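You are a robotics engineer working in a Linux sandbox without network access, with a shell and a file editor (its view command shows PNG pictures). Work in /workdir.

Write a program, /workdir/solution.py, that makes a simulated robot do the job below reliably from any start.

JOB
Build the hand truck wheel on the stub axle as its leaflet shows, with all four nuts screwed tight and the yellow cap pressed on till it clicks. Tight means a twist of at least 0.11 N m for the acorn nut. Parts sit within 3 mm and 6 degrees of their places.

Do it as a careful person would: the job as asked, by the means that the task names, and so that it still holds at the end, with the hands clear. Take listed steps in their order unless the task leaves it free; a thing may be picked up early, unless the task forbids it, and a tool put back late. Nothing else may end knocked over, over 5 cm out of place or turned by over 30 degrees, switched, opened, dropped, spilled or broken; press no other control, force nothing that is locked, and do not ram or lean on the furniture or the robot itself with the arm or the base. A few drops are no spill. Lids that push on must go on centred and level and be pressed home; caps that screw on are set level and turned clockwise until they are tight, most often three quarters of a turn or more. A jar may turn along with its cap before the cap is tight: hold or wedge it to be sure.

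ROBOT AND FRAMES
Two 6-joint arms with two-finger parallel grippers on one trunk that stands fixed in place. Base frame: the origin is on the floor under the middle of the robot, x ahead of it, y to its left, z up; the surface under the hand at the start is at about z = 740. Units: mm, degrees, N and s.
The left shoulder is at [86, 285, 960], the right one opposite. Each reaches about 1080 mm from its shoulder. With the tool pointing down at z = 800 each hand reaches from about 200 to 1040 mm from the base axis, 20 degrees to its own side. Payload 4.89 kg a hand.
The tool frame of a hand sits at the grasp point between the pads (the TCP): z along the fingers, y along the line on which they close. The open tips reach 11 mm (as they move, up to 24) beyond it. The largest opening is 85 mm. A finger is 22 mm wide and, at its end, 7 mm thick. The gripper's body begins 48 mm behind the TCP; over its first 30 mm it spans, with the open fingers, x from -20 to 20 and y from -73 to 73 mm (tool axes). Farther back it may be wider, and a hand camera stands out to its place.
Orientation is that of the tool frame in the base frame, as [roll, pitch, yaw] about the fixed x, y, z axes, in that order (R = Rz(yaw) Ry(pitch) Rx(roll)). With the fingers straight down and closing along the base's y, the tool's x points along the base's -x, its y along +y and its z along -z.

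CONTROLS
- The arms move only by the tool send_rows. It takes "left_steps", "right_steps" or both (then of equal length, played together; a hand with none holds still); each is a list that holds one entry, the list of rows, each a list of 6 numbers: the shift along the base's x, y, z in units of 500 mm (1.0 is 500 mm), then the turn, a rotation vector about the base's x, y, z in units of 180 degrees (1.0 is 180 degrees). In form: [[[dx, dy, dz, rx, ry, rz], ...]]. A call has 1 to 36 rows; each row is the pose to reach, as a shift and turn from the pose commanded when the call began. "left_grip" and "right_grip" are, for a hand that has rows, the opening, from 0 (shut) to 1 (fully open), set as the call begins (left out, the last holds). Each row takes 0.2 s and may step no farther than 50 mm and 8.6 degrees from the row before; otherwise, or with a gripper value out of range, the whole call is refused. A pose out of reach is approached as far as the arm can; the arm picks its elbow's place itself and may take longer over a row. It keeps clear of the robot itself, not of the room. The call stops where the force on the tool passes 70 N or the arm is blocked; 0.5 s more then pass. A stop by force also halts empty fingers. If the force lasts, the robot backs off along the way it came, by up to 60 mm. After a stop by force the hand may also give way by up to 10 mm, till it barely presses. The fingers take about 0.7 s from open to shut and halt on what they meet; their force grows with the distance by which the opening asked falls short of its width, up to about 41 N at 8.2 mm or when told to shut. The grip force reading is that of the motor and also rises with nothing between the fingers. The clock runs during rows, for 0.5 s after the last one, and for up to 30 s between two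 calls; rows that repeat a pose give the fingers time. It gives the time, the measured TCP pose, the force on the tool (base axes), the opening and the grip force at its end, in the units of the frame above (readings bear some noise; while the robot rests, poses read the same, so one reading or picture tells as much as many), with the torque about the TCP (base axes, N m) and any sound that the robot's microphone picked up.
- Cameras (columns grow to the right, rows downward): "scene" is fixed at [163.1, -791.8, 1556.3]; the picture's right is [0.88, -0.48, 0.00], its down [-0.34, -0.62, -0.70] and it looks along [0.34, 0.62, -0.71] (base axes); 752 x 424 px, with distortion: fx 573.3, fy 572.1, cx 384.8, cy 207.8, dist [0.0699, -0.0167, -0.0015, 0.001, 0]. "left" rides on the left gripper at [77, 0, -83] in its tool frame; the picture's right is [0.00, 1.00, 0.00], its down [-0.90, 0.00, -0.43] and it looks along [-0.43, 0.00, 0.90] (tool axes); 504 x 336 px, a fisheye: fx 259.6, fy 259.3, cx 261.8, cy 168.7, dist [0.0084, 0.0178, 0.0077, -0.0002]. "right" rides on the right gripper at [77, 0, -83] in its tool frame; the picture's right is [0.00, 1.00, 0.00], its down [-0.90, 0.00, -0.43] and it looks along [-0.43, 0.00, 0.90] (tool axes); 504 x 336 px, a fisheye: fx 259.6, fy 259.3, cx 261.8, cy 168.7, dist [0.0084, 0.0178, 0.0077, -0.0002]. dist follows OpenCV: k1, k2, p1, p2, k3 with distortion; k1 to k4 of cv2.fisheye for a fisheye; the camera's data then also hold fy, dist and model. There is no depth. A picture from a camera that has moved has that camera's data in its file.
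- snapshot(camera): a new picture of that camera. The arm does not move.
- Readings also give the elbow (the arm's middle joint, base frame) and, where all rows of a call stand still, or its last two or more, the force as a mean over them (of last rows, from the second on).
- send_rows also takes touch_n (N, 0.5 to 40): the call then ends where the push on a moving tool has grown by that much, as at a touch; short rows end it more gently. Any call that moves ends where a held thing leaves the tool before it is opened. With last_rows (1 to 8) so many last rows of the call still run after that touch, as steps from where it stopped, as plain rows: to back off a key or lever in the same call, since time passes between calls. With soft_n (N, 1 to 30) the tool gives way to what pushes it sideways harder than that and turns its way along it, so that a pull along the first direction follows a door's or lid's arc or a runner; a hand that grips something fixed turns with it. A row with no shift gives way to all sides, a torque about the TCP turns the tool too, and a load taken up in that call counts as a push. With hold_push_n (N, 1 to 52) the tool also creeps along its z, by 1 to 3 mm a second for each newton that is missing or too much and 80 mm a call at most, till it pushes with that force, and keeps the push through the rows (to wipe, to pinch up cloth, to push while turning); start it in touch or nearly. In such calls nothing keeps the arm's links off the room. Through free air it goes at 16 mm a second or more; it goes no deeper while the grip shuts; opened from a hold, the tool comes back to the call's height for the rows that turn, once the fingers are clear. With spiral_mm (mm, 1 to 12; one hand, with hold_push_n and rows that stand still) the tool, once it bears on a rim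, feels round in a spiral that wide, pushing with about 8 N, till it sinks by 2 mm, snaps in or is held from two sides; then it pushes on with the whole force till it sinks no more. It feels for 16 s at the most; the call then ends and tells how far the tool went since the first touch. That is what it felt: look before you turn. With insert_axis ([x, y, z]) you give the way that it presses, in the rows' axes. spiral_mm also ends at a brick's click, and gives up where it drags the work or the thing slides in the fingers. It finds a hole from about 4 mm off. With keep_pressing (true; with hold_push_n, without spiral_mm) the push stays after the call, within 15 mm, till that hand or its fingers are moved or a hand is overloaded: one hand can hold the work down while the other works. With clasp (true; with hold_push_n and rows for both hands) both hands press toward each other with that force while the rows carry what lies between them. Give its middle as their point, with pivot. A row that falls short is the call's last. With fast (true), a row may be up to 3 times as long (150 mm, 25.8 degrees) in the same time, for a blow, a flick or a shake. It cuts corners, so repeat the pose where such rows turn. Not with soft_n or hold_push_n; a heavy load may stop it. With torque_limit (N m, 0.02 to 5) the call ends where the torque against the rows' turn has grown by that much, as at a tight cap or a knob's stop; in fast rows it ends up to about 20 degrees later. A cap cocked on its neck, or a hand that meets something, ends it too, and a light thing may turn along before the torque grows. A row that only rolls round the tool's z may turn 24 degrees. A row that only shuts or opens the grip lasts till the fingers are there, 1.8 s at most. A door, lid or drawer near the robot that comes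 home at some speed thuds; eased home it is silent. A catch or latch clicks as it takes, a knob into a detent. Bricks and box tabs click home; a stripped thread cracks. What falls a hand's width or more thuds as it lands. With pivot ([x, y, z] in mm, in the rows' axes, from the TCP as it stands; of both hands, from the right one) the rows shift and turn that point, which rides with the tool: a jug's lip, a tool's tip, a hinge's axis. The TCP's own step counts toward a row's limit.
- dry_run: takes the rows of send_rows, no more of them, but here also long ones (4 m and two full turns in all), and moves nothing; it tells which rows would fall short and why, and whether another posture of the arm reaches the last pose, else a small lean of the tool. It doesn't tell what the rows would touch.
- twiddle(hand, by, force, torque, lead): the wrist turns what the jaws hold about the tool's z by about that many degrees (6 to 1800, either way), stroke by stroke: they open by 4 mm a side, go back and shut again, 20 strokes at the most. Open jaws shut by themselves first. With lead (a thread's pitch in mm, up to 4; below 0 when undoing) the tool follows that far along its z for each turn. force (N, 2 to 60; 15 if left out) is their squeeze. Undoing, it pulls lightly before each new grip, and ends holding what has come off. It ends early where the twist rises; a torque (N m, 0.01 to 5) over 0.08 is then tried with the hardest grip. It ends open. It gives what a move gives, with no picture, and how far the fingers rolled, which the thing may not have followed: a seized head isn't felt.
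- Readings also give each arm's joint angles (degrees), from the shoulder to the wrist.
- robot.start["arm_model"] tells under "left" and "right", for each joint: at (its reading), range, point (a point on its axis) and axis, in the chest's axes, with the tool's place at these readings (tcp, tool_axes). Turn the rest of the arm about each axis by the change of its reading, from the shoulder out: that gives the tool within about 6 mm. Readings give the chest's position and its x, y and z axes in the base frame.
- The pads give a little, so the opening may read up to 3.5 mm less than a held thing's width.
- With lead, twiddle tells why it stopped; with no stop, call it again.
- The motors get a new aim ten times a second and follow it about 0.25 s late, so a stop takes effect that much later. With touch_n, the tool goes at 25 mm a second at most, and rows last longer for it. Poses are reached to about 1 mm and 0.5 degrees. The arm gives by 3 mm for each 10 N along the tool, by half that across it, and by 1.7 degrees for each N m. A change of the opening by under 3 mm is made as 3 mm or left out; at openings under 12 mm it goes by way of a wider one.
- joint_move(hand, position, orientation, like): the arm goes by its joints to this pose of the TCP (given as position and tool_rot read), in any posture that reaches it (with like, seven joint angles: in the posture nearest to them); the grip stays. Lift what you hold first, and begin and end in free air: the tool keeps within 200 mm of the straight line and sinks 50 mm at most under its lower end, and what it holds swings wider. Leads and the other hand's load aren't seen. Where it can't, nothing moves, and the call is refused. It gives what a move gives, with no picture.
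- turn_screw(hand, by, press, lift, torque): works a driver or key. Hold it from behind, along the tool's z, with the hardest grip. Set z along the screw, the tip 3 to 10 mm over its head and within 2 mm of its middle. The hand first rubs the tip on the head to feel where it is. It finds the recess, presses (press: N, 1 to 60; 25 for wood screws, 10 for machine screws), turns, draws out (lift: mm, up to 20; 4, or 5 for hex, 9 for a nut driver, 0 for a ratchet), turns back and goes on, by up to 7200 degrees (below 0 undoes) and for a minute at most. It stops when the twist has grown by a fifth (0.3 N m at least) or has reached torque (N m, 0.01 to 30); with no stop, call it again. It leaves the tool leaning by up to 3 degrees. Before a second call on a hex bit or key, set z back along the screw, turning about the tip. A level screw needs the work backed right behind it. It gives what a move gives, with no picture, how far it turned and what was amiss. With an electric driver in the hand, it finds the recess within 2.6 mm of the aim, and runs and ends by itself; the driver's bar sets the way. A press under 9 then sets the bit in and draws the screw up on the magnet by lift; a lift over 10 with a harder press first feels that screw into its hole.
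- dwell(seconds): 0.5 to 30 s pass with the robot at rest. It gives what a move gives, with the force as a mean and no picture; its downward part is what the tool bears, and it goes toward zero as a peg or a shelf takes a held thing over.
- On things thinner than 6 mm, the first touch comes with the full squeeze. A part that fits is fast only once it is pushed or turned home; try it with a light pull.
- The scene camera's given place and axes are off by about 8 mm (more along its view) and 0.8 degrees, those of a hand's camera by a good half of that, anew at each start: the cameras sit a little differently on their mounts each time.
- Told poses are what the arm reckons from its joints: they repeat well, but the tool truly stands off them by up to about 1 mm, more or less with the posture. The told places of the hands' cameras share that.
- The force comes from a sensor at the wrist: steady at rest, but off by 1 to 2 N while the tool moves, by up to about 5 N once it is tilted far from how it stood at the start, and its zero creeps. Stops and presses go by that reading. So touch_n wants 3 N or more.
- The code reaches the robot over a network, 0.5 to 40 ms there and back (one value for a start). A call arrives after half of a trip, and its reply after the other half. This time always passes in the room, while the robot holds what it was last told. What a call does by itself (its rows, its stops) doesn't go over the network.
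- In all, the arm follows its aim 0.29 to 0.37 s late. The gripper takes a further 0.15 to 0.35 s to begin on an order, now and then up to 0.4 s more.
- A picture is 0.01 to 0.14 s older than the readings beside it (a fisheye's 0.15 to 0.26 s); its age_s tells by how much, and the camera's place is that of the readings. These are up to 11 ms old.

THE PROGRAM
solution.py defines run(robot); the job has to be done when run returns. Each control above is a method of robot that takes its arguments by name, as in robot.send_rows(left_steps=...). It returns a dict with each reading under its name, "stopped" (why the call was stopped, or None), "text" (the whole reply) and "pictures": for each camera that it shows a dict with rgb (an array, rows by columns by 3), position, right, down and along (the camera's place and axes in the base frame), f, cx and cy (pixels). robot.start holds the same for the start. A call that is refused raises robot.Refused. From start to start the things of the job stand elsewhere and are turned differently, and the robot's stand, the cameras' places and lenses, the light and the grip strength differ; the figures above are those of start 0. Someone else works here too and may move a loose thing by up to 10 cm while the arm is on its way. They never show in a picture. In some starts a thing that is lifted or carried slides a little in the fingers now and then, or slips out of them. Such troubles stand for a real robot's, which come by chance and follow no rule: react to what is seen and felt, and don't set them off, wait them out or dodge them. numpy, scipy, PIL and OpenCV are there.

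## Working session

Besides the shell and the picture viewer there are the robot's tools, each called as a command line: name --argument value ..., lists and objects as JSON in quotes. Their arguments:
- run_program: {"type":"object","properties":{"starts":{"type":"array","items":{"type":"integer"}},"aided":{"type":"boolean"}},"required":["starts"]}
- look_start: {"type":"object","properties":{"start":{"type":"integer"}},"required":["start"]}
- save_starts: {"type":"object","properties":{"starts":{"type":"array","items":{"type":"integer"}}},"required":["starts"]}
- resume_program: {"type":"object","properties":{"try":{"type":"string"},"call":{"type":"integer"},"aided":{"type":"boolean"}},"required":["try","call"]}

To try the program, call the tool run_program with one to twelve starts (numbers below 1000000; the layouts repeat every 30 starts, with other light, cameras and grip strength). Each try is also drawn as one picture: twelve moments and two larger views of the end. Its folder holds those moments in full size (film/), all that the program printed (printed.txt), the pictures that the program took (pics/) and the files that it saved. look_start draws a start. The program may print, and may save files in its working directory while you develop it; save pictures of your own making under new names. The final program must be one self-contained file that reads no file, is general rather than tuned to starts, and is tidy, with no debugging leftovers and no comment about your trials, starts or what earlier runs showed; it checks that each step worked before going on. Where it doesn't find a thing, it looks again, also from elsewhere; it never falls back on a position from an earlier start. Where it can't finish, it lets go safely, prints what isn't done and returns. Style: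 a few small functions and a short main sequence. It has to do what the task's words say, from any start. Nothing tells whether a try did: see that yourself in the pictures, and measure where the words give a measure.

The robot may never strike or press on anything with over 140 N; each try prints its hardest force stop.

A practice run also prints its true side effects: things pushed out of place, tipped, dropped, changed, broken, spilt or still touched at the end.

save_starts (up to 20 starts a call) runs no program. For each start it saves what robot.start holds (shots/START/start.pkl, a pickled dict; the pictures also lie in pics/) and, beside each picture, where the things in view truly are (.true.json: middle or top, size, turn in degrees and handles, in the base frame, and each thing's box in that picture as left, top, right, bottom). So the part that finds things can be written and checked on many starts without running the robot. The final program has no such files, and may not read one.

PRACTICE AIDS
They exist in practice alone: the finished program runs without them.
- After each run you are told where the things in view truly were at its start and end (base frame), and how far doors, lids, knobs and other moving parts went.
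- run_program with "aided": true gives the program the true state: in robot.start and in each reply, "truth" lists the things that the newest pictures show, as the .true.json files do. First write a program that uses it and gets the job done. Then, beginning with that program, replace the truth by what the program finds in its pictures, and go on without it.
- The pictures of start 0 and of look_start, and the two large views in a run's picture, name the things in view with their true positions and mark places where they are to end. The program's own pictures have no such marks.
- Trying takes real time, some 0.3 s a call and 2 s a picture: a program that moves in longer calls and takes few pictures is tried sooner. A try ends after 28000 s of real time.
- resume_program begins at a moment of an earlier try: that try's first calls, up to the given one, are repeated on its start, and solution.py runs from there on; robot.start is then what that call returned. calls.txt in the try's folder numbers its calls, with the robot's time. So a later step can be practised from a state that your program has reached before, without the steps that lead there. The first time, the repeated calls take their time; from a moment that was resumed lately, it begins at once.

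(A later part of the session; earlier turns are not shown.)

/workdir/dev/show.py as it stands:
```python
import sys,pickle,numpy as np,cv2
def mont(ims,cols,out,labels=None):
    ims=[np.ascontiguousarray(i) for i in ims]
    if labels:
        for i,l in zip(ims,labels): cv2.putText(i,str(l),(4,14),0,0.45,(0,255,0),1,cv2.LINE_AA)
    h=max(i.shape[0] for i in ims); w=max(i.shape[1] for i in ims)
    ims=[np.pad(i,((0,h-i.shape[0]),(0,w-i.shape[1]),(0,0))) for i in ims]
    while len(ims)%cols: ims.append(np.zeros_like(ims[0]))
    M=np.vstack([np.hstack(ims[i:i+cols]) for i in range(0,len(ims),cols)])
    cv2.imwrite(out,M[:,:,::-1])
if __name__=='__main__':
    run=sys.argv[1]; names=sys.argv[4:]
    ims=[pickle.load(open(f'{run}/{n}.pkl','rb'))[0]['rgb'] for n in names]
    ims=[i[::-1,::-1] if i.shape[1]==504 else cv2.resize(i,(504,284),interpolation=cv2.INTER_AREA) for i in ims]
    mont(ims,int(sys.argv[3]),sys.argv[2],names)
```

```bash
cd /workdir; cat src/f_cell.py src/g_job.py dev/footer.py dev/build.py
```

```text
# ---------------------------------------------------------------- finding and fetching parts

def grip_at(kind, foot, frame, lean, height, floor=-np.inf, spin=None):
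    """(tool point, tool, hold) for fingers that close along the frame's y and lean from its z, the
    low corner of their tips at a height over the foot and not under the floor. With a spin, the
    frame is that far from the way that the part's foot points as it lies."""
    part, tool = PARTS[kind], frame @ down(0, lean)
    width = part.height if spin in (90, 270) else part.width
    slack = (kind != 'washer') * np.array([np.clip(lean / 6, -5, 5), 0, 11 * abs(np.sin(np.radians(lean)))])
    tip = foot + frame @ (slack + [0, part.wall, height])
    tip[2] = max(tip[2], floor + 11 * abs(tool[2, 0]))
    at = tip - tool[:, 2] * tip_reach(width)
    return at, tool, Hold(kind, width, (foot - at) @ tool, tool.T @ frame, (0, 0) if spin is None else (-spin, 25))


def grips(kind, foot, R):
    """Ways to grip a part as (detour, tool point, tool, hold); no detour means straight along its axis."""
    part, floor = PARTS[kind], lowest(PARTS[kind], foot, R)
    if tilt(R) < 60:
        spins = range(0, 360, 90 if part.studs else 60 if kind == 'nut' else 15)
        if tilt(R) > 8 and not part.studs:
            spins = heading(R[2]), heading(R[2]) + 180
        for spin, lean in product(spins, (0, -15, 15, -30, 30)):
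            height = min(part.tips, 1.5) if lean and not part.large else part.tips
            yield abs(lean) / 2, *grip_at(kind, foot, R @ turn(Z, spin), lean, height)
    elif tilt(R) < 120:
        top = foot + R[:, 2] * part.height
        for (end, frame), lean in product([(foot, R), (top, R @ turn(X, 180))][:1 + part.two_sided], (-65, -55)):
            yield 1, *grip_at(kind, end, frame @ turn(Z, heading(frame[2])), lean, 1.5, floor + 1.5)
        # Where it cannot be stood up from here, it is first laid down elsewhere.
        under = np.array([*(foot + top)[:2] / 2, floor])
        for spin, lean in product((0, 90, 180, 270), (0, -15, 15, -30, 30)):
            frame = turn(Z, heading(foot - top) + spin)
            yield 60 + spin % 180 / 3, *grip_at(kind, under, frame, lean, 1.5, spin=spin)


def cheapest(options):
    """The options whose first item, the cost, is finite, the cheapest first."""
    return sorted((option for option in options if option[0] < np.inf), key=lambda option: option[0])


class Cell:
    """The two arms at the table; one works while the other rests."""

    def __init__(self, robot):
        self.arms = self.right, self.left = Arm(robot, 'right'), Arm(robot, 'left')
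        self.busy, self.table, self.lost = self.right, None, None
        self.setbacks, self.random = 0, np.random.default_rng(0)

    def go(self, arm, at, tool, grip=None):
        around = (self.table.posts(), self.table.floor()) if self.table else ()
        for other in self.arms:
            if other is not arm and np.linalg.norm(other.at - other.rest) > 20:
                other.travel(other.rest, down(), *around)
        self.busy = arm
        arm.travel(at, tool, *around, grip=grip)

    def effort(self, arm, at, tool, gap, posts):
        """What speaks against a pose. After setbacks chance has a say, so that other poses get tried."""
        if not arm.reaches(at, tool):
            return np.inf
        spheres = arm.spheres(at, tool, gap)
        room, over_table = np.maximum(*gaps(spheres, posts)).min(), spheres[:, 2] - spheres[:, 3] - TABLE
        if room < -8 or np.any(over_table < np.where(spheres[:, 3], 8, -2)):
            return np.inf
        return (180 - tilt(tool) + 5 * max(15 - room, 0) + 15 * (arm is not self.busy)
                + abs(arm.roll(at, tool) - arm.roll(arm.at, arm.tool)) / 20
                + self.random.uniform(0, 10 * min(self.setbacks, 4)))

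    def find_stand(self):
        for at in ([540, -130, 1060], [620, -330, 1060], [620, 100, 1060]):
            self.go(self.right, np.array(at, float), down(), 85)
            plan = Plan([self.right.look()], np.array([650, at[1], TABLE + 8]), (250, 330))
            plate = plan.largest(plan.colours[..., BLUE] > .4, 12)
            if len(plate) > 2500:
                return np.array([*cv2.minAreaRect(np.float32(plate[:, :2]))[0], TABLE])
        raise Trouble('the stub axle is not in sight')

    def calibrate(self, arm, doubt):
        """Fits the stand and the camera's mount to views from all round; returns the axle's foot."""
        aim, views, poses = self.table.axle + 8 * Z, [], []
        for yaw in range(-160, 180, 60):
            tools = [down(yaw, lean) for lean in (0, 20, -20)]
            options = [(aim - tool @ [-30, 0, 142], tool) for tool in tools]
            poses += cheapest((self.effort(arm, *pose, 85, self.table.posts()), *pose) for pose in options)[:1]
        for _, at, tool in sorted(poses, key=lambda pose: arm.roll(*pose[1:])):
            self.go(arm, at, tool, 85)
            views.append(arm.look())
        arm.mount[:] = 0
        freedom = np.diag([doubt, doubt, 0, 0, 0, 1, 4, 4, 4, .5, .5, .5])
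        foot, _, _, sharpness = fit(views, STAND, self.table.axle, np.eye(3), freedom, (20, 12, 8, 5, 3, 3, 2, 2))
        if sharpness < 1.2:
            raise Trouble('the stub axle does not show clearly')
        return foot

    def overview(self):
        views = []
        for (arm, dy), (dx, lean) in product([(self.left, 330), (self.right, -330), (self.right, 0)], [(-72, -12), (90, 10)]):
            shift = self.random.uniform(-40, 40) * (self.setbacks > 0)
            self.go(arm, self.table.axle + [dx, dy + shift, 300], down(shift / 2, lean), 85)
            views.append(arm.look())
        return views

    def list_things(self, views):
        for large in (True, False):
            self.table.note(views, self.table.axle, self.table.REACH, large)

    def survey(self):
        """Finds the axle, the leaflet and the parts."""
        table = self.table = Table(self.find_stand())
        views = self.overview()
        table.find_leaflet(views[-1])
        table.axle = table.wheel = self.calibrate(self.right, 6)
        self.calibrate(self.left, .5)
        table.find_leaflet(views[-1])
        self.list_things(views)
        table.rests = [(*thing.at[:2], 25, TABLE + 14) for thing in table.things if thing.kind == 'washer']
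        return True

    def look_at(self, point, distance):
        """Two views of the point, a quarter turn apart."""
        options, posts = [], self.table.posts()
        for arm, yaw, lean, away, quarter in product(self.arms, range(0, 360, 45), (0, -20, 20, -40, 40),
                                                     (distance, distance + 50), (90, -90)):
            tool = down(yaw, lean)
            at, other = point - away * tool[:, 2], tool @ turn(Z, quarter)
            if arm.reaches(at, tool) and abs(arm.roll(at, tool) + quarter) < arm.ROLL:
                cost = self.effort(arm, at, tool, 85, posts) + self.effort(arm, at, other, 85, posts)
                options.append((cost + 40 * (arm is self.left) + away, arm, at, tool, quarter))
        for _, arm, at, tool, quarter in cheapest(options):
            self.go(arm, at, tool, 85)
            first = arm.look()
            arm.spin(quarter)
            return [first, arm.look()]
        raise Trouble('there is no room to look at a part')

    def examine(self, thing):
        """Takes a close look at a listed thing and its neighbours; returns what it is, if anything."""
        part = PARTS[thing.kind]
        self.table.things.remove(thing)
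        self.table.things.append(seen := Thing(thing.kind, thing.at))
        views = self.look_at(thing.at, 62 + .9 * part.radius)
        self.table.things.remove(seen)
        if part.large:
            self.table.note(views, thing.at, 160, True)
        self.table.note(views, thing.at, 120, False)
        if result := recognise(views, thing.kind, thing.at):
            kind, foot, R = result
            self.table.add(found := Thing(kind, foot + R[:, 2] * PARTS[kind].height / 2, pose=(foot, R)))
            return found

    def look_for_lost(self):
        """Lists what may be the dropped part, on the table or on top of something."""
        lost, self.lost, part = self.lost, None, PARTS[self.lost.kind]
        views = self.look_at(np.array([*lost.at[:2], TABLE + 40]), 150)
        self.table.note(views, lost.at, 200, part.large)
        for strength, point in spots_in_depth(views, part, lost.at, 130, TABLE + 90)[:3]:
            if all(apart(point, thing.at) > 20 for thing in self.table.things if thing.kind in twins(lost.kind)):
                self.table.things.append(Thing(lost.kind, point, strength))

    def find(self, kind):
        """A loose part of this kind, with its pose."""
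        if self.lost:
            self.look_for_lost()
        tried = [self.table.site(step) + PARTS[step.kind].height / 2 * Z for step in self.table.mounted
                 if step.kind in twins(kind)]
        for _ in range(8):
            likely = cheapest((apart(t.at, self.busy.at) / 2000 + .3 * (t.kind != kind) - min(t.strength, .5), t)
                              for t in self.table.things
                              if t.kind in twins(kind) and all(np.linalg.norm(t.at - at) > 20 for at in tried))
            if not likely:
                break
            tried.append(likely[0][1].at)
            found = self.examine(likely[0][1])
            if found and found.kind == kind:
                return found
        self.list_things(self.overview())
        raise Trouble(f'no {kind} found')

    def place_for(self, arm, hold, near):
        """A tool pose that sets the held part on a free spot where the right hand gets at it well."""
        part, posts = PARTS[hold.kind], self.table.posts()
        spots = [spot for spot in self.table.free_spots(part, near) if 380 < apart(spot, self.right.base) < 840]
        for first in range(0, len(spots), 12):
            options = []
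            for spot, yaw in product(spots[first:first + 12], range(0, 360, 30)):
                at, tool = hold.tool_pose(spot, turn(Z, yaw))
                if (cost := self.effort(arm, at + 5 * Z, tool, hold.width + 14, posts)) < np.inf:
                    again = grip_at(hold.kind, spot, turn(Z, yaw + hold.next_grip[0]), hold.next_grip[1], max(part.tips, 2))
                    cost += self.effort(self.right, *again[:2], part.width + 40, posts)
                    options.append((cost + apart(spot, near) / 10, at, tool))
            if options := cheapest(options):
                return options[0][1:]

    def take(self, thing, aside=False):
        """Picks the thing up. True if the right hand now holds it ready to be mounted; otherwise it
        has been stood upright on a free spot."""
        part, posts, options = PARTS[thing.kind], self.table.posts(without=thing), []
        for arm, (detour, at, tool, hold), spare in product(self.arms, grips(thing.kind, *thing.pose), (19, 11)):
            ready, opening = arm is self.right and not detour and not aside, hold.width + spare + 6 * bool(part.wall)
            cost = self.effort(arm, at, tool, opening, posts) + 50 * (not ready) + detour - spare
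            options.append((cost, arm, at, tool, hold, opening, ready))
        for _, arm, at, tool, hold, opening, ready in cheapest(options)[:30]:
            if ready or self.place_for(arm, hold, thing.at):
                break
        else:
            raise Trouble(f'there is no way to grip the {thing.kind}')
        self.go(arm, at + 25 * Z, tool, opening)
        if arm.lower(25, 6) < 21:
            raise Trouble(f'the fingers met something over the {thing.kind}')
        if not -4 < arm.grip(0) - hold.width < 2.5:
            arm.grip(opening)
            raise Trouble(f'the fingers missed the {thing.kind}')
        hold.foot[2] += (at - arm.read('position')) @ tool[:, 2]
        arm.hold = hold
        self.table.things.remove(thing)
        if not ready:
            self.put_down(arm)
        return ready

    def put_down(self, arm):
        if not (place := self.place_for(arm, arm.hold, arm.at)):
            raise Trouble(f'there is no room for the {arm.hold.kind}')
        self.go(arm, place[0] + 14 * Z, place[1])
        self.let_go(arm, 16)

    def let_go(self, arm, depth):
        """Lowers what the hand holds until it rests, and opens the fingers."""
        arm.lower(depth, 4)
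        hold, arm.hold, part = arm.hold, None, PARTS[arm.hold.kind]
        arm.grip(hold.width + 14)
        self.table.add(Thing(hold.kind, arm.at + arm.tool @ (hold.foot + hold.R[:, 2] * part.height / 2)))

    def recover(self, trouble):
        """Empties the hand after a setback."""
        print(trouble.args[0])
        self.setbacks, arm = self.setbacks + 1, self.busy
        if isinstance(trouble, Dropped):
            self.lost = trouble.args[1]
            arm.grip(PARTS[self.lost.kind].width + 10)
        try:
            if arm.hold and self.setbacks % 4:
                self.put_down(arm)
            elif arm.hold:
                self.let_go(arm, 170)
        except Trouble as further:
            self.recover(further)

    def persist(self, action, *arguments, attempts=14):
        """Repeats the action until it reports success; False if it never does."""
        self.setbacks = 0
        for _ in range(attempts):
            try:
                if action(*arguments):
                    return True
            except Trouble as trouble:
                self.recover(trouble)
        return False


# ---------------------------------------------------------------- building the wheel

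def make_room(cell):
    """Moves off one small part that the wheel would hide; True once none is left."""
    if cell.lost:
        cell.look_for_lost()
    for thing in cell.table.things:
        if thing.kind in ('nut', 'washer', 'cap') and 50 < apart(thing.at, cell.table.axle) < WHEEL_ROOM:
            if (found := cell.examine(thing)) and found.kind != 'sleeve':
                cell.take(found, aside=True)
            return False
    return True


def aim(cell, step):
    """Holds the part over its site, checks in a picture how it sits in the fingers and lines it up."""
    arm, table, hold = cell.right, cell.table, cell.right.hold

    def pose(quarter):
        over = np.array([*table.site(step)[:2], TABLE + AXLE_HEIGHT + 15])
        return hold.tool_pose(over, turn(Z, table.wheel_yaw + quarter))

    quarter = min((0, 90, 180, 270), key=lambda q: cell.effort(arm, *pose(q), PARTS[step.kind].width, table.posts()))
    cell.go(arm, *pose(quarter))
    view, (at, tool) = arm.look(), arm.measured()
    doubt = errors((1, .3, 1), (.5, 2, 3 * PARTS[step.kind].studs), tool)
    foot, R, _, sharpness = fit([view], PARTS[step.kind].bodies, at + tool @ hold.foot, tool @ hold.R, doubt)
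    hold.foot, hold.R = (foot - at) @ tool, tool.T @ R
    if step.stud is not None:
        table.find_wheel(view)
    arm.move([pose(quarter)])


def slip_on(cell, step):
    """Lowers the held part onto the axle or stud as far as it or the fingers go."""
    arm, hold = cell.right, cell.right.hold
    tips = hold.foot[2] - tip_reach(PARTS[step.kind].width)
    goal = max(step.seat + THREAD * (step.stud is not None), step.ledge - tips)

    def height():
        at, tool = arm.measured()
        return (at + tool @ hold.foot)[2] - TABLE

    arm.lower(height() - goal + 1.5, 7, [height() - step.entry])
    if height() > goal + 2:
        arm.play([(arm.at, arm.tool)], hold_push_n=10, spiral_mm=4)
    if height() > goal + 2:
        raise Trouble(f'the {step.kind} does not go on')


def press_home(arm):
    arm.lower(9, 19)
    if 'snap' not in arm.heard and 'click' not in arm.heard:
        raise Trouble('the cap did not click')


def screw_down(arm, at):
    """Turns the nut under the hand clockwise, stroke by stroke, until it is tight."""
    turned, free_run = 0., THREAD / PITCH * 360 - 300
    while turned < 2 * free_run:
        arm.grip(21)
        arm.move([(at, arm.tool)])
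        arm.spin(-60 * ((arm.roll(arm.at, arm.tool) + arm.ROLL) // 60))
        idle, start = arm.read('wrist_torque')[2], arm.roll(arm.at, arm.tool)
        if abs(arm.grip(0) - PARTS['nut'].width) > 3:
            raise Trouble('the nut is not between the fingers')
        stroke = 60 * ((arm.ROLL - start) // 60)
        quick = np.clip(free_run - turned, 0, stroke)
        free = ((not quick or arm.spin(quick, torque_limit=.08))
                and (quick == stroke or arm.spin(stroke - quick, 6, torque_limit=.06)))
        for _ in range(0 if free else 10):
            if arm.read('wrist_torque')[2] - idle > TIGHT:
                return turned + arm.roll(arm.at, arm.tool) - start
            arm.spin(2.5)
        turned += arm.roll(arm.at, arm.tool) - start
    raise Trouble('the nut does not get tight')


def is_seated(cell, step):
    """Looks whether the part is in its place."""
    arm, table, part = cell.right, cell.table, PARTS[step.kind]
    site = table.site(step)
    height = max(site[2] + part.height + 45 + .7 * part.radius, TABLE + AXLE_HEIGHT + 30)
    cell.go(arm, np.array([*site[:2], height]), down(table.wheel_yaw + 90 * round(heading(-arm.tool[:, 0]) / 90)), 85)
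    view = arm.look()
    doubt = errors((.7, .7, 2), (1.5, 1.5, 4 * part.studs))
    foot, R, _, sharpness = fit([view], part.bodies, site, turn(Z, table.wheel_yaw), doubt)
    if sharpness < .5 or np.linalg.norm(foot - site) > 6 or tilt(R) > 6:
        return False
    table.mounted.append(step)
    table.find_wheel(view)
    cell.lost = None
    return True


def mount(cell, step):
    """One attempt at a step; True if the part is on."""
    arm, table = cell.right, cell.table
    if cell.lost and step.stud is None and apart(cell.lost.at, table.axle) < 25 and is_seated(cell, step):
        return True
    if not cell.take(cell.find(step.kind)):
        return False
    aim(cell, step)
    arm.heard = ''
    slip_on(cell, step)
    if step.kind == 'cap':
        press_home(arm)
    arm.hold = None
    if step.stud is not None:
        shift = table.wheel + STUDS[step.stud] - table.stud(step.stud)
        arm.play([(arm.at + shift + Z, arm.tool)], step=3)
        table.wheel_yaw = 0.
        screw_down(arm, table.stud(step.stud) + (81 + tip_reach(13)) * Z)
    arm.grip(PARTS[step.kind].width + 9)
    cell.lost = Thing(step.kind, table.site(step))
    return is_seated(cell, step)


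def withdraw(cell):
    for arm in cell.arms:
        cell.persist(lambda: cell.go(arm, arm.rest, down()) or True, attempts=2)


def run(robot):
    cell, steps = Cell(robot), list(STEPS)
    if cell.persist(cell.survey, attempts=3):
        while steps:
            if steps[0].kind in ('hub', 'tire'):
                cell.persist(make_room, cell)
            if not cell.persist(mount, cell, steps[0]):
                break
            steps.pop(0)
    withdraw(cell)
    print('Not done: ' + ', '.join(step.kind for step in steps) if steps else 'The wheel is built.')


# ================================================================ dev only
import pickle, time, sys, traceback, base64
np.set_printoptions(suppress=True, precision=2, linewidth=250)
RESUME = None
KIND = {'plate': 'rim', **{k: k for k in PARTS}}
def say(*a):
    with open('log.txt', 'a') as f: f.write(' '.join(map(str, a)) + '\n')
def print(*a): say('!!!', *a); sys.stdout.write(f'[{Spy.t:.0f}] ' + ' '.join(map(str, a)) + '\n')
class Spy:
    t, n, truth, looks, states = 0, 0, None, [], {}
    def __init__(s, robot): s.robot, s.start, s.Refused = robot, robot.start, robot.Refused
    def send_rows(s, **k):
        r = s.robot.send_rows(**k); Spy.n += 1; Spy.t = r['t']; side = 'right' if 'right_steps' in k else 'left'
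        g = lambda n: np.array(r[f'{side}_{n}'])
        who = [f.name for f in traceback.extract_stack()[-5:-1] if f.name not in ('play', 'move', 'wrapped')]
        o = {a.replace(side + '_', ''): (round(b * 85) if 'grip' in a else b) for a, b in k.items() if 'steps' not in a and b is not False}
        extra = [l for l in r['text'].split('\n') if 'reach' in l or 'spiral' in l or 'felt' in l or ('hold_push_n' in k and ':' not in l)]
        say(f"  {Spy.n} t{r['t']:.0f} {side[0]} {'.'.join(who[-2:])} {len(k[side + '_steps'][0])} {o or ''} p{g('position')} F{g('contact_force')} Tz{g('wrist_torque')[2]} gap{g('finger_gap')}",
            (r['stopped'] or '')[:75], r.get('heard') or '', extra or '')
        if 'spiral_mm' in k: say('   SPIRAL', r['text'].split('\n')[-3:])
        return r
    def snapshot(s, **k):
        r = s.robot.snapshot(**k); Spy.n += 1; Spy.truth = r.get('truth'); return r
def true_of(kind, at):
    ts = [t for t in Spy.truth or [] if KIND.get(t['name'].split()[-1]) == kind]
    return min(ts, key=lambda t: np.linalg.norm(t['centre'] - at)) if ts else None
def versus(kind, foot, R):
    c = foot + R[:, 2] * PARTS[kind].height / 2; t = true_of(kind, c)
    return f"{kind} c{c} tilt {tilt(R):.1f} yaw {heading(R[:, 0]):.1f} dir {heading(-R[:, 2]):.0f}" + (f" | err {c - t['centre']} true tilt {t['tilt']} yaw {t['yaw']}" if t else '')
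_look = Arm.look
def look(arm):
    v = _look(arm); who = [f.name for f in traceback.extract_stack()[-4:-1]]
    v.n = Spy.n; Spy.looks.append(dict(n=Spy.n, who=who, side=arm.side, pose=arm.measured(), gap=arm.read('finger_gap'), mount=arm.mount.copy(), truth=Spy.truth,
                                       picture={k: x for k, x in v.picture.items() if k != 'rgb'}))
    pickle.dump(Spy.looks, open('looks.pkl', 'wb')); return v
Arm.look = look
_fit = fit
def fit(views, bodies, foot, R, *a):
    r = _fit(views, bodies, foot, R, *a); who = sys._getframe(1).f_code.co_name
    if who != 'measure':
        kind = next((k for k, p in PARTS.items() if p.bodies is bodies), None)
        say(f' FIT {who} #{views[-1].n} moved {r[0] - foot} turned {turn_between(R, r[1])} len {r[2]:.0f} sharp {r[3]:.2f}', versus(kind, *r[:2]) if kind else (r[0], round(heading(r[1][:, 0]), 1), views[0].mount if bodies is STAND else (t := true_of('hub', r[0])) and (t['centre'], t['yaw'] % 90)))
    return r
fit.__name__ = 'fit'
_measure = measure
def measure(views, part, middle):
    r = _measure(views, part, middle); kind = next(k for k, p in PARTS.items() if p is part)
    say(f' MEASURE #{views[-1].n} merit {r[0]:.1f} sharp {r[1]:.2f}', versus(kind, *r[2:])); return r
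_examine = Cell.examine
def examine(cell, thing):
    say(f'EXAMINE {thing.kind} {thing.at} {thing.strength:.2f}'); return _examine(cell, thing)
Cell.examine = examine
_take = Cell.take
def take(cell, thing, aside=False):
    say(f'TAKE {thing.kind} {thing.at} aside={aside}'); return _take(cell, thing, aside)
Cell.take = take
_screw = screw_down
def screw_down(*a):
    r = _screw(*a); say('SCREWED', r); return r
_persist = Cell.persist
def persist(cell, action, *a, **k):
    tb = cell.table
    if tb:
        say(f'==== {action.__name__} {a[1:]} call {Spy.n} t{Spy.t:.0f}', ' '.join(f'{t.kind}{t.at[:2].round()}{t.strength:.2f}' for t in tb.things))
        Spy.states[Spy.n] = dict(axle=tb.axle, wheel=tb.wheel, wheel_yaw=tb.wheel_yaw, leaflet=tb.leaflet, rests=tb.rests, done=len(tb.mounted),
            things=[(t.kind, t.at, t.strength) for t in tb.things], arms=[(x.mount.copy(), x.at, x.tool) for x in cell.arms], busy=cell.busy.side, n=Spy.n)
        pickle.dump(Spy.states, open('states.pkl', 'wb'))
    if RESUME and action.__name__ == 'survey':
        s = pickle.loads(base64.b64decode(RESUME)); tb = cell.table = Table(s['axle']); Spy.n = s['n']
        tb.wheel, tb.wheel_yaw, tb.leaflet, tb.rests, tb.mounted = s['wheel'], s['wheel_yaw'], s['leaflet'], s['rests'], STEPS[:s['done']]
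        tb.things = [Thing(*t) for t in s['things']]; cell.busy = getattr(cell, s['busy'])
        for x, (m, at, tool) in zip(cell.arms, s['arms']): x.mount[:], x.at, x.tool = m, at, tool
        return True
    if action.__name__ == 'mount' and a[1] in tb.mounted: return True
    if action.__name__ == 'make_room' and RESUME and len(tb.mounted) > 6: return True
    if action.__name__ == 'mount' and STEPS.index(a[1]) >= STOP: return False
    return _persist(cell, action, *a, **k)
Cell.persist = persist
STOP = 99
_run = run
def run(robot):
    try: _run(Spy(robot))
    except Exception: say(traceback.format_exc()); print('CRASH', traceback.format_exc().split('\n')[-2][:200])
# build.py [final] [resume RUN CALL] [stop N] [extra FILE]
import sys,glob,pickle,base64
a=sys.argv[1:]
s=''.join(open(f).read() for f in sorted(glob.glob('/workdir/src/[a-y]_*.py')))
if 'final' not in a:
    f=open('/workdir/dev/footer.py').read()
    if 'resume' in a:
        i=a.index('resume'); st=pickle.load(open(a[i+1]+'/states.pkl','rb'))[int(a[i+2])]
        f=f.replace('RESUME = None','RESUME = '+repr(base64.b64encode(pickle.dumps(st))))
    if 'stop' in a: f=f.replace('STOP = 99','STOP = '+a[a.index('stop')+1])
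    if 'extra' in a: f+=open(a[a.index('extra')+1]).read()
    s+=f
open('/workdir/solution.py','w').write(s); compile(s,'s','exec'); print(len(s.split('\n')),'lines')
```

```bash
cd /workdir; grep -v '^  [0-9]' runs/015_start35/log.txt | cut -c1-260; cat dev/lib.py
```

```text
 FIT calibrate #28 moved [ 6.06 10.57  0.  ] turned [0.   0.   0.21] len 4479 sharp 1.94 (array([566.06, -99.43, 740.  ]), np.float64(0.2), array([ 7.62,  2.94,  0.25, -0.23,  0.4 ,  0.  ]))
 FIT calibrate #39 moved [-0.05 -1.28  0.  ] turned [ 0.    0.   -0.35] len 4358 sharp 2.06 (array([ 566.01, -100.71,  740.  ]), np.float64(-0.3), array([ 0.22,  0.42, -8.07, -0.12,  0.32,  0.11]))
==== mount (Step(kind='collar', seat=14, entry=98, ledge=29, stud=None),) call 39 t57 rim[ 480. -561.]0.94 tire[592. 157.]0.90 hub[ 406. -239.]0.77 nut[392. 325.]0.94 nut[650. 335.]0.94 cap[ 636. -313.]0.94 nut[806. 299.]0.90 nut[388. -13.]0.86 collar[436. -79
EXAMINE collar [436.06 -79.43 751.  ] 0.77
 MEASURE #44 merit 21.2 sharp 1.72 collar c[435.72 -78.45 749.14] tilt 0.0 yaw 0.8 dir -180 | err [0.72 0.55 1.14] true tilt 0 yaw -43.0
 FIT recognise #44 moved [0.26 0.21 0.  ] turned [0.   0.   0.04] len 527 sharp 1.68 collar c[435.98 -78.24 748.  ] tilt 0.0 yaw 0.8 dir -180 | err [0.98 0.76 0.  ] true tilt 0 yaw -43.0
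TAKE collar [435.98 -78.24 748.  ] aside=False
 FIT aim #49 moved [ 0.44 -0.31  0.02] turned [ 0.75  0.18 -0.  ] len 273 sharp 1.76 collar c[ 566.43 -100.49  861.12] tilt 0.6 yaw 90.2 dir 117 | err [0.43 0.51 0.12] true tilt 0 yaw -43.0
   SPIRAL ['chest position: [0.1, 0.0, 960.1]', 'chest axes: [[1.0, 0.0, 0.0001], [0.0, 1.0, 0.0], [-0.0001, 0.0, 1.0]]', 'stopped in row 1 (right hand): it sank and bears again, or is held from two sides; the commanded pose is now the measured one']
 FIT is_seated #56 moved [0.11 0.11 0.58] turned [-0.52 -0.62  0.  ] len 232 sharp 1.33 collar c[566.08 -99.24 762.58] tilt 0.8 yaw 0.0 dir -40 | err [1.08 0.76 0.58] true tilt 0 yaw -41.0
==== mount (Step(kind='washer', seat=30, entry=98, ledge=0.0, stud=None),) call 56 t95 rim[ 480. -561.]0.94 tire[592. 157.]0.90 hub[ 406. -239.]0.77 nut[392. 325.]0.94 nut[650. 335.]0.94 cap[ 636. -313.]0.94 nut[806. 299.]0.90 washer[ 732. -333.]0.76 washer[ 7
EXAMINE washer [ 734.06 -277.43  751.  ] 0.68
 MEASURE #60 merit 24.8 sharp 1.95 washer c[ 730.91 -277.28  755.67] tilt 0.0 yaw 0.0 dir -180 | err [0.91 0.72 0.67] true tilt 0 yaw -90.0
 MEASURE #60 merit 10.0 sharp 0.99 nut c[ 743.65 -271.    748.62] tilt 88.5 yaw 9.8 dir 102 | err [ 357.65 -257.      1.62] true tilt 90 yaw -88.0
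TAKE washer [ 730.91 -277.28  755.67] aside=False
 FIT aim #65 moved [0.98 0.68 0.09] turned [-0.28  0.15  0.01] len 282 sharp 1.77 washer c[566.94 -98.94 854.85] tilt 0.6 yaw -179.9 dir -172 | err [-0.06  1.06 -0.15] true tilt 0 yaw -22.0
   SPIRAL ['chest position: [0.1, 0.1, 960.1]', 'chest axes: [[1.0, 0.0, 0.0], [0.0, 1.0, -0.0001], [0.0, 0.0001, 1.0]]', 'stopped in row 1 (right hand): it sank and bears again, or is held from two sides; the commanded pose is now the measured one']
 FIT is_seated #72 moved [-0.29 -0.36  0.83] turned [ 0.25  0.23 -0.  ] len 259 sharp 2.06 washer c[565.77 -99.79 772.33] tilt 0.3 yaw -0.0 dir 132 | err [0.77 0.21 1.33] true tilt 0 yaw -23.0
==== mount (Step(kind='bearing', seat=33, entry=98, ledge=0.0, stud=None),) call 72 t135 rim[ 480. -561.]0.94 tire[592. 157.]0.90 hub[ 406. -239.]0.77 nut[392. 325.]0.94 nut[650. 335.]0.94 nut[806. 299.]0.90 sleeve[ 530. -425.]0.66 bearing[ 742. -475.]0.47 bea
EXAMINE bearing [ 734.06 -145.43  751.  ] 0.46
 MEASURE #76 merit 39.5 sharp 2.12 bearing c[ 735.23 -143.78  745.54] tilt 0.0 yaw 1.3 dir -180 | err [0.23 1.22 0.54] true tilt 0 yaw -15.0
 FIT recognise #76 moved [-0.    0.02  0.  ] turned [0.   0.   0.23] len 1497 sharp 2.13 bearing c[ 735.23 -143.76  745.5 ] tilt 0.0 yaw 1.6 dir -180 | err [0.23 1.24 0.5 ] true tilt 0 yaw -15.0
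TAKE bearing [ 735.23 -143.76  745.5 ] aside=False
 FIT aim #81 moved [-0.16  0.45  0.3 ] turned [-0.1  -0.57  0.  ] len 896 sharp 2.14 bearing c[565.38 -99.12 858.61] tilt 0.4 yaw 179.9 dir -49 | err [-0.62  0.88  0.61] true tilt 0 yaw 29.0
 FIT is_seated #87 moved [-1.14  0.15 -1.03] turned [ 0.76 -0.1  -0.  ] len 724 sharp 1.96 bearing c[564.91 -99.34 777.47] tilt 0.8 yaw -0.0 dir 83 | err [-0.09  0.66 -0.53] true tilt 0 yaw 28.0
==== make_room () call 87 t161 rim[ 480. -561.]0.94 tire[592. 157.]0.90 hub[ 406. -239.]0.77 nut[392. 325.]0.94 nut[650. 335.]0.94 nut[806. 299.]0.90 sleeve[ 530. -425.]0.66 bearing[ 742. -475.]0.47 nut[606.  45.]0.31 nut[ 604. -281.]0.19 nut[386. -13.]0.85 co
EXAMINE nut [606.06  44.57 751.  ] 0.31
==== mount (Step(kind='hub', seat=33, entry=44, ledge=0.0, stud=None),) call 91 t165 rim[ 480. -561.]0.94 tire[592. 157.]0.90 hub[ 406. -239.]0.77 nut[392. 325.]0.94 nut[650. 335.]0.94 nut[806. 299.]0.90 sleeve[ 530. -425.]0.66 bearing[ 742. -475.]0.47 nut[ 60
EXAMINE hub [ 406.06 -239.43  751.  ] 0.77
 MEASURE #96 merit 39.9 sharp 1.66 hub c[ 404.01 -242.08  766.48] tilt 0.0 yaw 51.6 dir -180 | err [1.01 0.92 0.48] true tilt 0 yaw -129.0
 MEASURE #96 merit 22.2 sharp 0.87 rim c[ 404.78 -242.04  749.56] tilt 0.0 yaw 27.3 dir -180 | err [-72.22 321.96   3.56] true tilt 0 yaw 100.0
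 FIT recognise #96 moved [-0. -0.  0.] turned [0.   0.   0.02] len 2810 sharp 1.67 hub c[ 404.01 -242.08  766.5 ] tilt 0.0 yaw 51.7 dir -180 | err [1.01 0.92 0.5 ] true tilt 0 yaw -129.0
TAKE hub [ 404.01 -242.08  766.5 ] aside=False
 FIT aim #101 moved [0.79 0.   0.34] turned [ 0.51 -0.03  0.02] len 1549 sharp 1.59 hub c[566.99 -99.16 879.94] tilt 0.8 yaw 89.9 dir 74 | err [ 0.99  0.84 -0.06] true tilt 0 yaw -91.0
 FIT is_seated #107 moved [ 0.49 -0.34 -0.94] turned [ 0.28 -0.13 -0.42] len 1312 sharp 1.74 hub c[566.49 -99.89 798.56] tilt 0.3 yaw -0.4 dir 66 | err [ 0.49  1.11 -0.44] true tilt 0 yaw -91.0
 FIT find_wheel #107 moved [ 0.35 -0.42  0.  ] turned [ 0.    0.   -0.38] len 223 sharp 2.12 (array([566.41, -99.85, 773.  ]), np.float64(-0.4), ([566.0, -101.0, 799.0], 89.0))
==== mount (Step(kind='sleeve', seat=44, entry=98, ledge=79, stud=None),) call 107 t195 rim[ 480. -561.]0.94 tire[592. 157.]0.90 nut[392. 325.]0.94 nut[650. 335.]0.94 nut[806. 299.]0.90 sleeve[ 530. -425.]0.66 bearing[ 742. -475.]0.47 nut[ 604. -281.]0.19 nut[
EXAMINE sleeve [ 530.06 -425.43  751.  ] 0.66
 MEASURE #111 merit 21.7 sharp 1.74 sleeve c[ 528.37 -425.87  753.86] tilt 0.0 yaw 1.2 dir -180 | err [0.37 0.13 1.86] true tilt 0 yaw -7.0
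 MEASURE #111 merit 13.2 sharp 0.99 cap c[ 532.04 -426.03  747.73] tilt 180.0 yaw 179.9 dir 180 | err [-101.96 -114.03   -3.27] true tilt 0 yaw 168.0
 FIT recognise #111 moved [0.43 0.28 0.  ] turned [ 0.    0.   -0.01] len 540 sharp 1.65 sleeve c[ 528.8  -425.59  752.  ] tilt 0.0 yaw 1.2 dir -180 | err [0.8  0.41 0.  ] true tilt 0 yaw -7.0
TAKE sleeve [ 528.8  -425.59  752.  ] aside=False
 FIT aim #116 moved [ 0.4  -0.27 -0.21] turned [-0.83  0.36  0.  ] len 242 sharp 1.71 sleeve c[566.21 -99.33 864.99] tilt 1.0 yaw 89.6 dir -106 | err [ 0.21  0.67 -0.01] true tilt 0 yaw -9.0
 FIT is_seated #122 moved [-0.12  0.33 -0.07] turned [-0.77 -0.27 -0.  ] len 266 sharp 1.55 sleeve c[565.89 -98.94 795.92] tilt 0.8 yaw -0.4 dir -70 | err [ 0.89  1.06 -0.08] true tilt 0 yaw -17.0
 FIT find_wheel #122 moved [ 0.47 -0.65  0.  ] turned [ 0.    0.   -0.11] len 317 sharp 1.91 (array([ 566.53, -100.07,  773.  ]), np.float64(-0.5), ([566.0, -101.0, 799.0], 89.0))
==== mount (Step(kind='bearing', seat=68, entry=98, ledge=79, stud=None),) call 122 t219 rim[ 480. -561.]0.94 tire[592. 157.]0.90 nut[392. 325.]0.94 nut[650. 335.]0.94 nut[806. 299.]0.90 bearing[ 742. -475.]0.47 nut[ 604. -281.]0.19 nut[386. -13.]0.85 collar[ 
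EXAMINE bearing [ 742.06 -475.43  751.  ] 0.47
 MEASURE #126 merit 35.6 sharp 1.90 bearing c[ 741.19 -475.69  746.91] tilt 0.0 yaw 0.1 dir -180 | err [1.19 0.31 1.91] true tilt 0 yaw -108.0
 FIT recognise #126 moved [0.38 0.26 0.  ] turned [0.   0.   0.08] len 1500 sharp 1.89 bearing c[ 741.57 -475.44  745.5 ] tilt 0.0 yaw 0.2 dir -180 | err [1.57 0.56 0.5 ] true tilt 0 yaw -108.0
TAKE bearing [ 741.57 -475.44  745.5 ] aside=False
 FIT aim #131 moved [ 0.57  0.97 -0.36] turned [ 1.04  0.29 -0.  ] len 896 sharp 1.88 bearing c[566.2  -98.93 857.94] tilt 1.1 yaw 89.3 dir 106 | err [ 0.2   1.07 -0.06] true tilt 0 yaw -109.0
 FIT is_seated #137 moved [0.37 0.13 2.86] turned [ 3.71 -0.55 -0.  ] len 847 sharp 1.54 bearing c[566.37 -99.66 816.35] tilt 3.8 yaw -0.5 dir 82 | err [1.37 0.34 3.35] true tilt 0 yaw -107.0
 FIT find_wheel #137 moved [ 0.3  -0.38  0.  ] turned [0.   0.   0.08] len 301 sharp 1.87 (array([566.36, -99.81, 773.  ]), np.float64(-0.4), ([566.0, -101.0, 799.0], 89.0))
==== make_room () call 137 t244 rim[ 480. -561.]0.94 tire[592. 157.]0.90 nut[392. 325.]0.94 nut[650. 335.]0.94 nut[806. 299.]0.90 nut[ 604. -281.]0.19 nut[386. -13.]0.85 collar[ 506. -127.]0.20 collar[ 510. -169.]0.18 cap[ 636. -313.]0.98 washer[ 730. -333.]0.
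==== mount (Step(kind='tire', seat=29, entry=66, ledge=68, stud=None),) call 137 t244 rim[ 480. -561.]0.94 tire[592. 157.]0.90 nut[392. 325.]0.94 nut[650. 335.]0.94 nut[806. 299.]0.90 nut[ 604. -281.]0.19 nut[386. -13.]0.85 collar[ 506. -127.]0.20 collar[ 510.
EXAMINE tire [592.06 156.57 751.  ] 0.90
 MEASURE #141 merit 42.8 sharp 1.94 tire c[585.39 151.15 765.12] tilt 0.0 yaw -2.4 dir -180 | err [ 1.39  0.15 -0.88] true tilt 0 yaw -146.0
 FIT recognise #141 moved [ 0.02 -0.07  0.  ] turned [0.   0.   0.15] len 2287 sharp 1.89 tire c[585.4  151.08 766.  ] tilt 0.0 yaw -2.3 dir -180 | err [1.4  0.08 0.  ] true tilt 0 yaw -146.0
TAKE tire [585.4  151.08 766.  ] aside=False
 FIT aim #146 moved [-0.71  2.08  1.1 ] turned [ 1.37 -0.55 -0.01] len 892 sharp 1.46 tire c[565.74 -98.18 879.43] tilt 1.5 yaw 89.7 dir 77 | err [-0.26  0.82  0.43] true tilt 0 yaw 171.0
 FIT is_seated #152 moved [-0.45 -0.33 -1.66] turned [ 0.43 -0.87 -0.  ] len 1156 sharp 2.13 tire c[ 565.52 -100.34  793.34] tilt 1.0 yaw -0.4 dir 26 | err [ 0.52  0.66 -1.66] true tilt 0 yaw 171.0
 FIT find_wheel #152 moved [ 0.17 -0.17  0.  ] turned [ 0.    0.   -0.39] len 198 sharp 2.23 (array([566.23, -99.6 , 773.  ]), np.float64(-0.8), ([566.0, -100.0, 799.0], 89.0))
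==== mount (Step(kind='rim', seat=67, entry=85, ledge=0.0, stud=None),) call 152 t270 rim[ 480. -561.]0.94 nut[392. 325.]0.94 nut[650. 335.]0.94 nut[806. 299.]0.90 nut[ 604. -281.]0.19 nut[386. -13.]0.85 collar[ 506. -127.]0.20 collar[ 510. -169.]0.18 cap[ 636
EXAMINE rim [ 480.06 -561.43  751.  ] 0.94
 MEASURE #156 merit 23.8 sharp 0.97 hub c[ 478.42 -563.71  771.5 ] tilt 0.0 yaw -5.1 dir -180 | err [ -87.58 -463.71  -27.5 ] true tilt 0 yaw -91.0
 MEASURE #156 merit 42.2 sharp 1.65 rim c[ 478.19 -564.    746.06] tilt 0.0 yaw 10.3 dir -180 | err [ 1.19 -0.    0.06] true tilt 0 yaw 100.0
 FIT recognise #156 moved [0.01 0.01 0.  ] turned [0.   0.   0.02] len 3285 sharp 1.65 rim c[ 478.2  -563.99  746.  ] tilt 0.0 yaw 10.3 dir -180 | err [1.2  0.01 0.  ] true tilt 0 yaw 100.0
TAKE rim [ 478.2  -563.99  746.  ] aside=False
 FIT aim #161 moved [0.49 0.38 0.38] turned [-0.12 -0.37 -0.58] len 2037 sharp 1.71 rim c[566.69 -98.64 859.98] tilt 0.5 yaw 178.6 dir 9 | err [ 0.69  0.36 -0.02] true tilt 0 yaw 179.0
   SPIRAL ['chest position: [0.1, 0.0, 960.1]', 'chest axes: [[1.0, 0.0001, 0.0], [-0.0001, 1.0, 0.0], [0.0, 0.0, 1.0]]', 'stopped in row 1 (right hand): it sank and bears again, or is held from two sides; the commanded pose is now the measured one']
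 FIT is_seated #168 moved [-0.95  0.64  0.91] turned [ 0.07 -0.   -2.65] len 1889 sharp 1.95 rim c[565.28 -98.96 813.91] tilt 0.1 yaw -3.4 dir 85 | err [0.28 1.04 0.91] true tilt 0 yaw 179.0
 FIT find_wheel #168 moved [-0.72  0.01  0.  ] turned [ 0.    0.   -0.85] len 241 sharp 2.12 (array([565.34, -99.42, 773.  ]), np.float64(-1.7), ([565.0, -100.0, 799.0], 88.0))
==== mount (Step(kind='nut', seat=69.5, entry=85, ledge=0.0, stud=0),) call 168 t308 nut[392. 325.]0.94 nut[650. 335.]0.94 nut[806. 299.]0.90 nut[ 604. -281.]0.19 nut[386. -13.]0.85 collar[ 506. -127.]0.20 collar[ 510. -169.]0.18 cap[ 636. -313.]0.98 washer[ 7
EXAMINE nut [386.06 -13.43 751.  ] 0.85
 MEASURE #172 merit 11.2 sharp 1.09 washer c[390.38 -22.52 752.25] tilt 96.0 yaw -40.6 dir -104 | err [-174.62   77.48  -18.75] true tilt 0 yaw -23.0
 MEASURE #172 merit 16.8 sharp 1.43 nut c[387.75 -13.25 748.6 ] tilt 90.1 yaw 86.9 dir -1 | err [1.75 0.75 1.6 ] true tilt 90 yaw -88.0
 FIT recognise #172 moved [-0.24  0.38  0.  ] turned [-0.    0.    1.11] len 443 sharp 1.40 nut c[387.51 -13.09 747.5 ] tilt 90.0 yaw 89.9 dir -0 | err [1.51 0.91 0.5 ] true tilt 90 yaw -88.0
TAKE nut [387.51 -13.09 747.5 ] aside=False
EXAMINE nut [356.07   0.58 750.5 ] 1.00
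 MEASURE #183 merit 14.0 sharp 1.29 nut c[357.29   0.74 752.08] tilt 0.0 yaw 30.3 dir -180 | err [ 0.29 -0.26  0.08] true tilt 0 yaw -61.0
 FIT recognise #183 moved [0.17 0.09 0.  ] turned [0.   0.   0.01] len 386 sharp 1.31 nut c[357.46   0.83 751.5 ] tilt 0.0 yaw 30.3 dir -180 | err [ 0.46 -0.17 -0.5 ] true tilt 0 yaw -61.0
TAKE nut [357.46   0.83 751.5 ] aside=False
 FIT aim #188 moved [0.3  0.08 0.68] turned [-1.98  0.25 -0.  ] len 130 sharp 1.54 nut c[593.68 -72.95 865.27] tilt 2.1 yaw 88.4 dir -94 | err [0.68 1.05 1.27] true tilt 0 yaw -62.0
 FIT find_wheel #188 moved [-0.36  0.04  0.  ] turned [ 0.    0.   -0.15] len 252 sharp 2.08 (array([565.7 , -99.38, 773.  ]), np.float64(-1.8), ([565.0, -100.0, 799.0], 88.0))
SCREWED 2181.386919189119
 FIT is_seated #260 moved [ 1.69 -0.47  2.06] turned [ 1.4   1.18 -0.01] len 206 sharp 1.69 nut c[594.5  -73.26 823.06] tilt 1.8 yaw 0.0 dir 130 | err [0.5  1.74 2.06] true tilt 0 yaw -79.0
 FIT find_wheel #260 moved [-0.17  0.28  0.  ] turned [ 0.    0.   -4.55] len 195 sharp 2.13 (array([565.89, -99.15, 773.  ]), np.float64(-4.6), ([565.0, -99.0, 799.0], 85.0))
==== mount (Step(kind='nut', seat=69.5, entry=85, ledge=0.0, stud=2),) call 260 t467 nut[392. 325.]0.94 nut[650. 335.]0.94 nut[806. 299.]0.90 nut[ 604. -281.]0.19 collar[ 506. -127.]0.20 collar[ 510. -169.]0.18 cap[ 636. -313.]0.98 washer[ 730. -333.]0.90 coll
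==== <lambda> () call 260 t467 nut[392. 325.]0.94 nut[650. 335.]0.94 nut[806. 299.]0.90 nut[ 604. -281.]0.19 collar[ 506. -127.]0.20 collar[ 510. -169.]0.18 cap[ 636. -313.]0.98 washer[ 730. -333.]0.90 collar[ 748. -351.]0.31 collar[ 744. -301.]0.24 nut[ 790. 
==== <lambda> () call 261 t470 nut[392. 325.]0.94 nut[650. 335.]0.94 nut[806. 299.]0.90 nut[ 604. -281.]0.19 collar[ 506. -127.]0.20 collar[ 510. -169.]0.18 cap[ 636. -313.]0.98 washer[ 730. -333.]0.90 collar[ 748. -351.]0.31 collar[ 744. -301.]0.24 nut[ 790. 
!!! Not done: nut, nut, nut, washer, cap
import glob,pickle,sys,time,re,os
for _f in sorted(glob.glob('/workdir/src/[a-y]_*.py')): exec(compile(open(_f).read(),_f,'exec'))
sys.path.insert(0,'/workdir/dev')
from show import mont
np.set_printoptions(suppress=True,precision=2,linewidth=200)
def ld(f): return pickle.load(open(f,'rb'))
def overlay(v,bodies,foot,R,size=300,half=None):
    eye,_=v.camera(); P,_=contour(bodies,(eye-foot)@R); q=v.pixels(P@R.T+foot)
    c=(q.min(0)+q.max(0))/2; h=half or np.abs(q-c).max()*1.3; k=size/2/h
    A=np.array([[k,0,size/2-k*c[0]],[0,k,size/2-k*c[1]]])
    im=cv2.warpAffine(v.picture['rgb'],A,(size,size),flags=cv2.INTER_CUBIC)
    for w in q: cv2.circle(im,tuple(int(round(a)) for a in A@[*w,1]),1 if size>250 else 0,(0,255,0),-1)
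    return im[::-1,::-1]
CAL=ld('/workdir/out/cal.pkl')
KIND={'collar':'collar','washer':'washer','bearing':'bearing','hub':'hub','sleeve':'sleeve','tire':'tire','plate':'rim','nut':'nut','cap':'cap'}
def truth_pose(t):
    k=KIND[t['name'].split()[-1]]; c=np.array(t['centre'],float)
    if t['tilt']<10: R=turn(Z,t['yaw'])
    elif k=='nut': R=turn(Z,t['yaw']+90)@turn(Y,-90)
    else: R=turn(Y,-t['tilt'])
    return c-R[:,2]*t['size'][2]/2,R
def pairs(kinds=None):
    for f in sorted(glob.glob('/workdir/runs/013_start*/*_a.pkl')):
        run='runs/'+f.split('/')[-2]; tag=f.split('/')[-1][:-6]; k=KIND[re.sub(r'\d','',tag)]
        if kinds and k not in kinds: continue
        m=CAL[run,'left' if k=='nut' else 'right'].copy()
        (pa,ra),(pb,rb)=ld(f),ld(f[:-5]+'b.pkl')
        c=np.array(pb['position'])+150*np.array(pb['along'])
        ts=[t for t in rb['truth'] if KIND.get(t['name'].split()[-1])==k]
        t=min(ts,key=lambda t:np.linalg.norm(t['centre']-c))
        yield run,tag,k,[V(pa,m),V(pb,m)],t

CAMAX=Rotation.from_matrix(np.array([[0,1,0],[-.9,0,-.43],[-.43,0,.9]]).T).as_matrix()
def toolpose(p):
    A=np.column_stack([p[a] for a in ('right','down','along')]); R=Rotation.from_matrix(A@CAMAX.T).as_matrix()
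    return np.array(p['position'])-R@[77,0,-83],R
def V(p,m,gap=85): return View(p,m,*toolpose(p),gap)
SHAPES={k:p.bodies for k,p in PARTS.items()}; SHAPES['stand']=STAND
```

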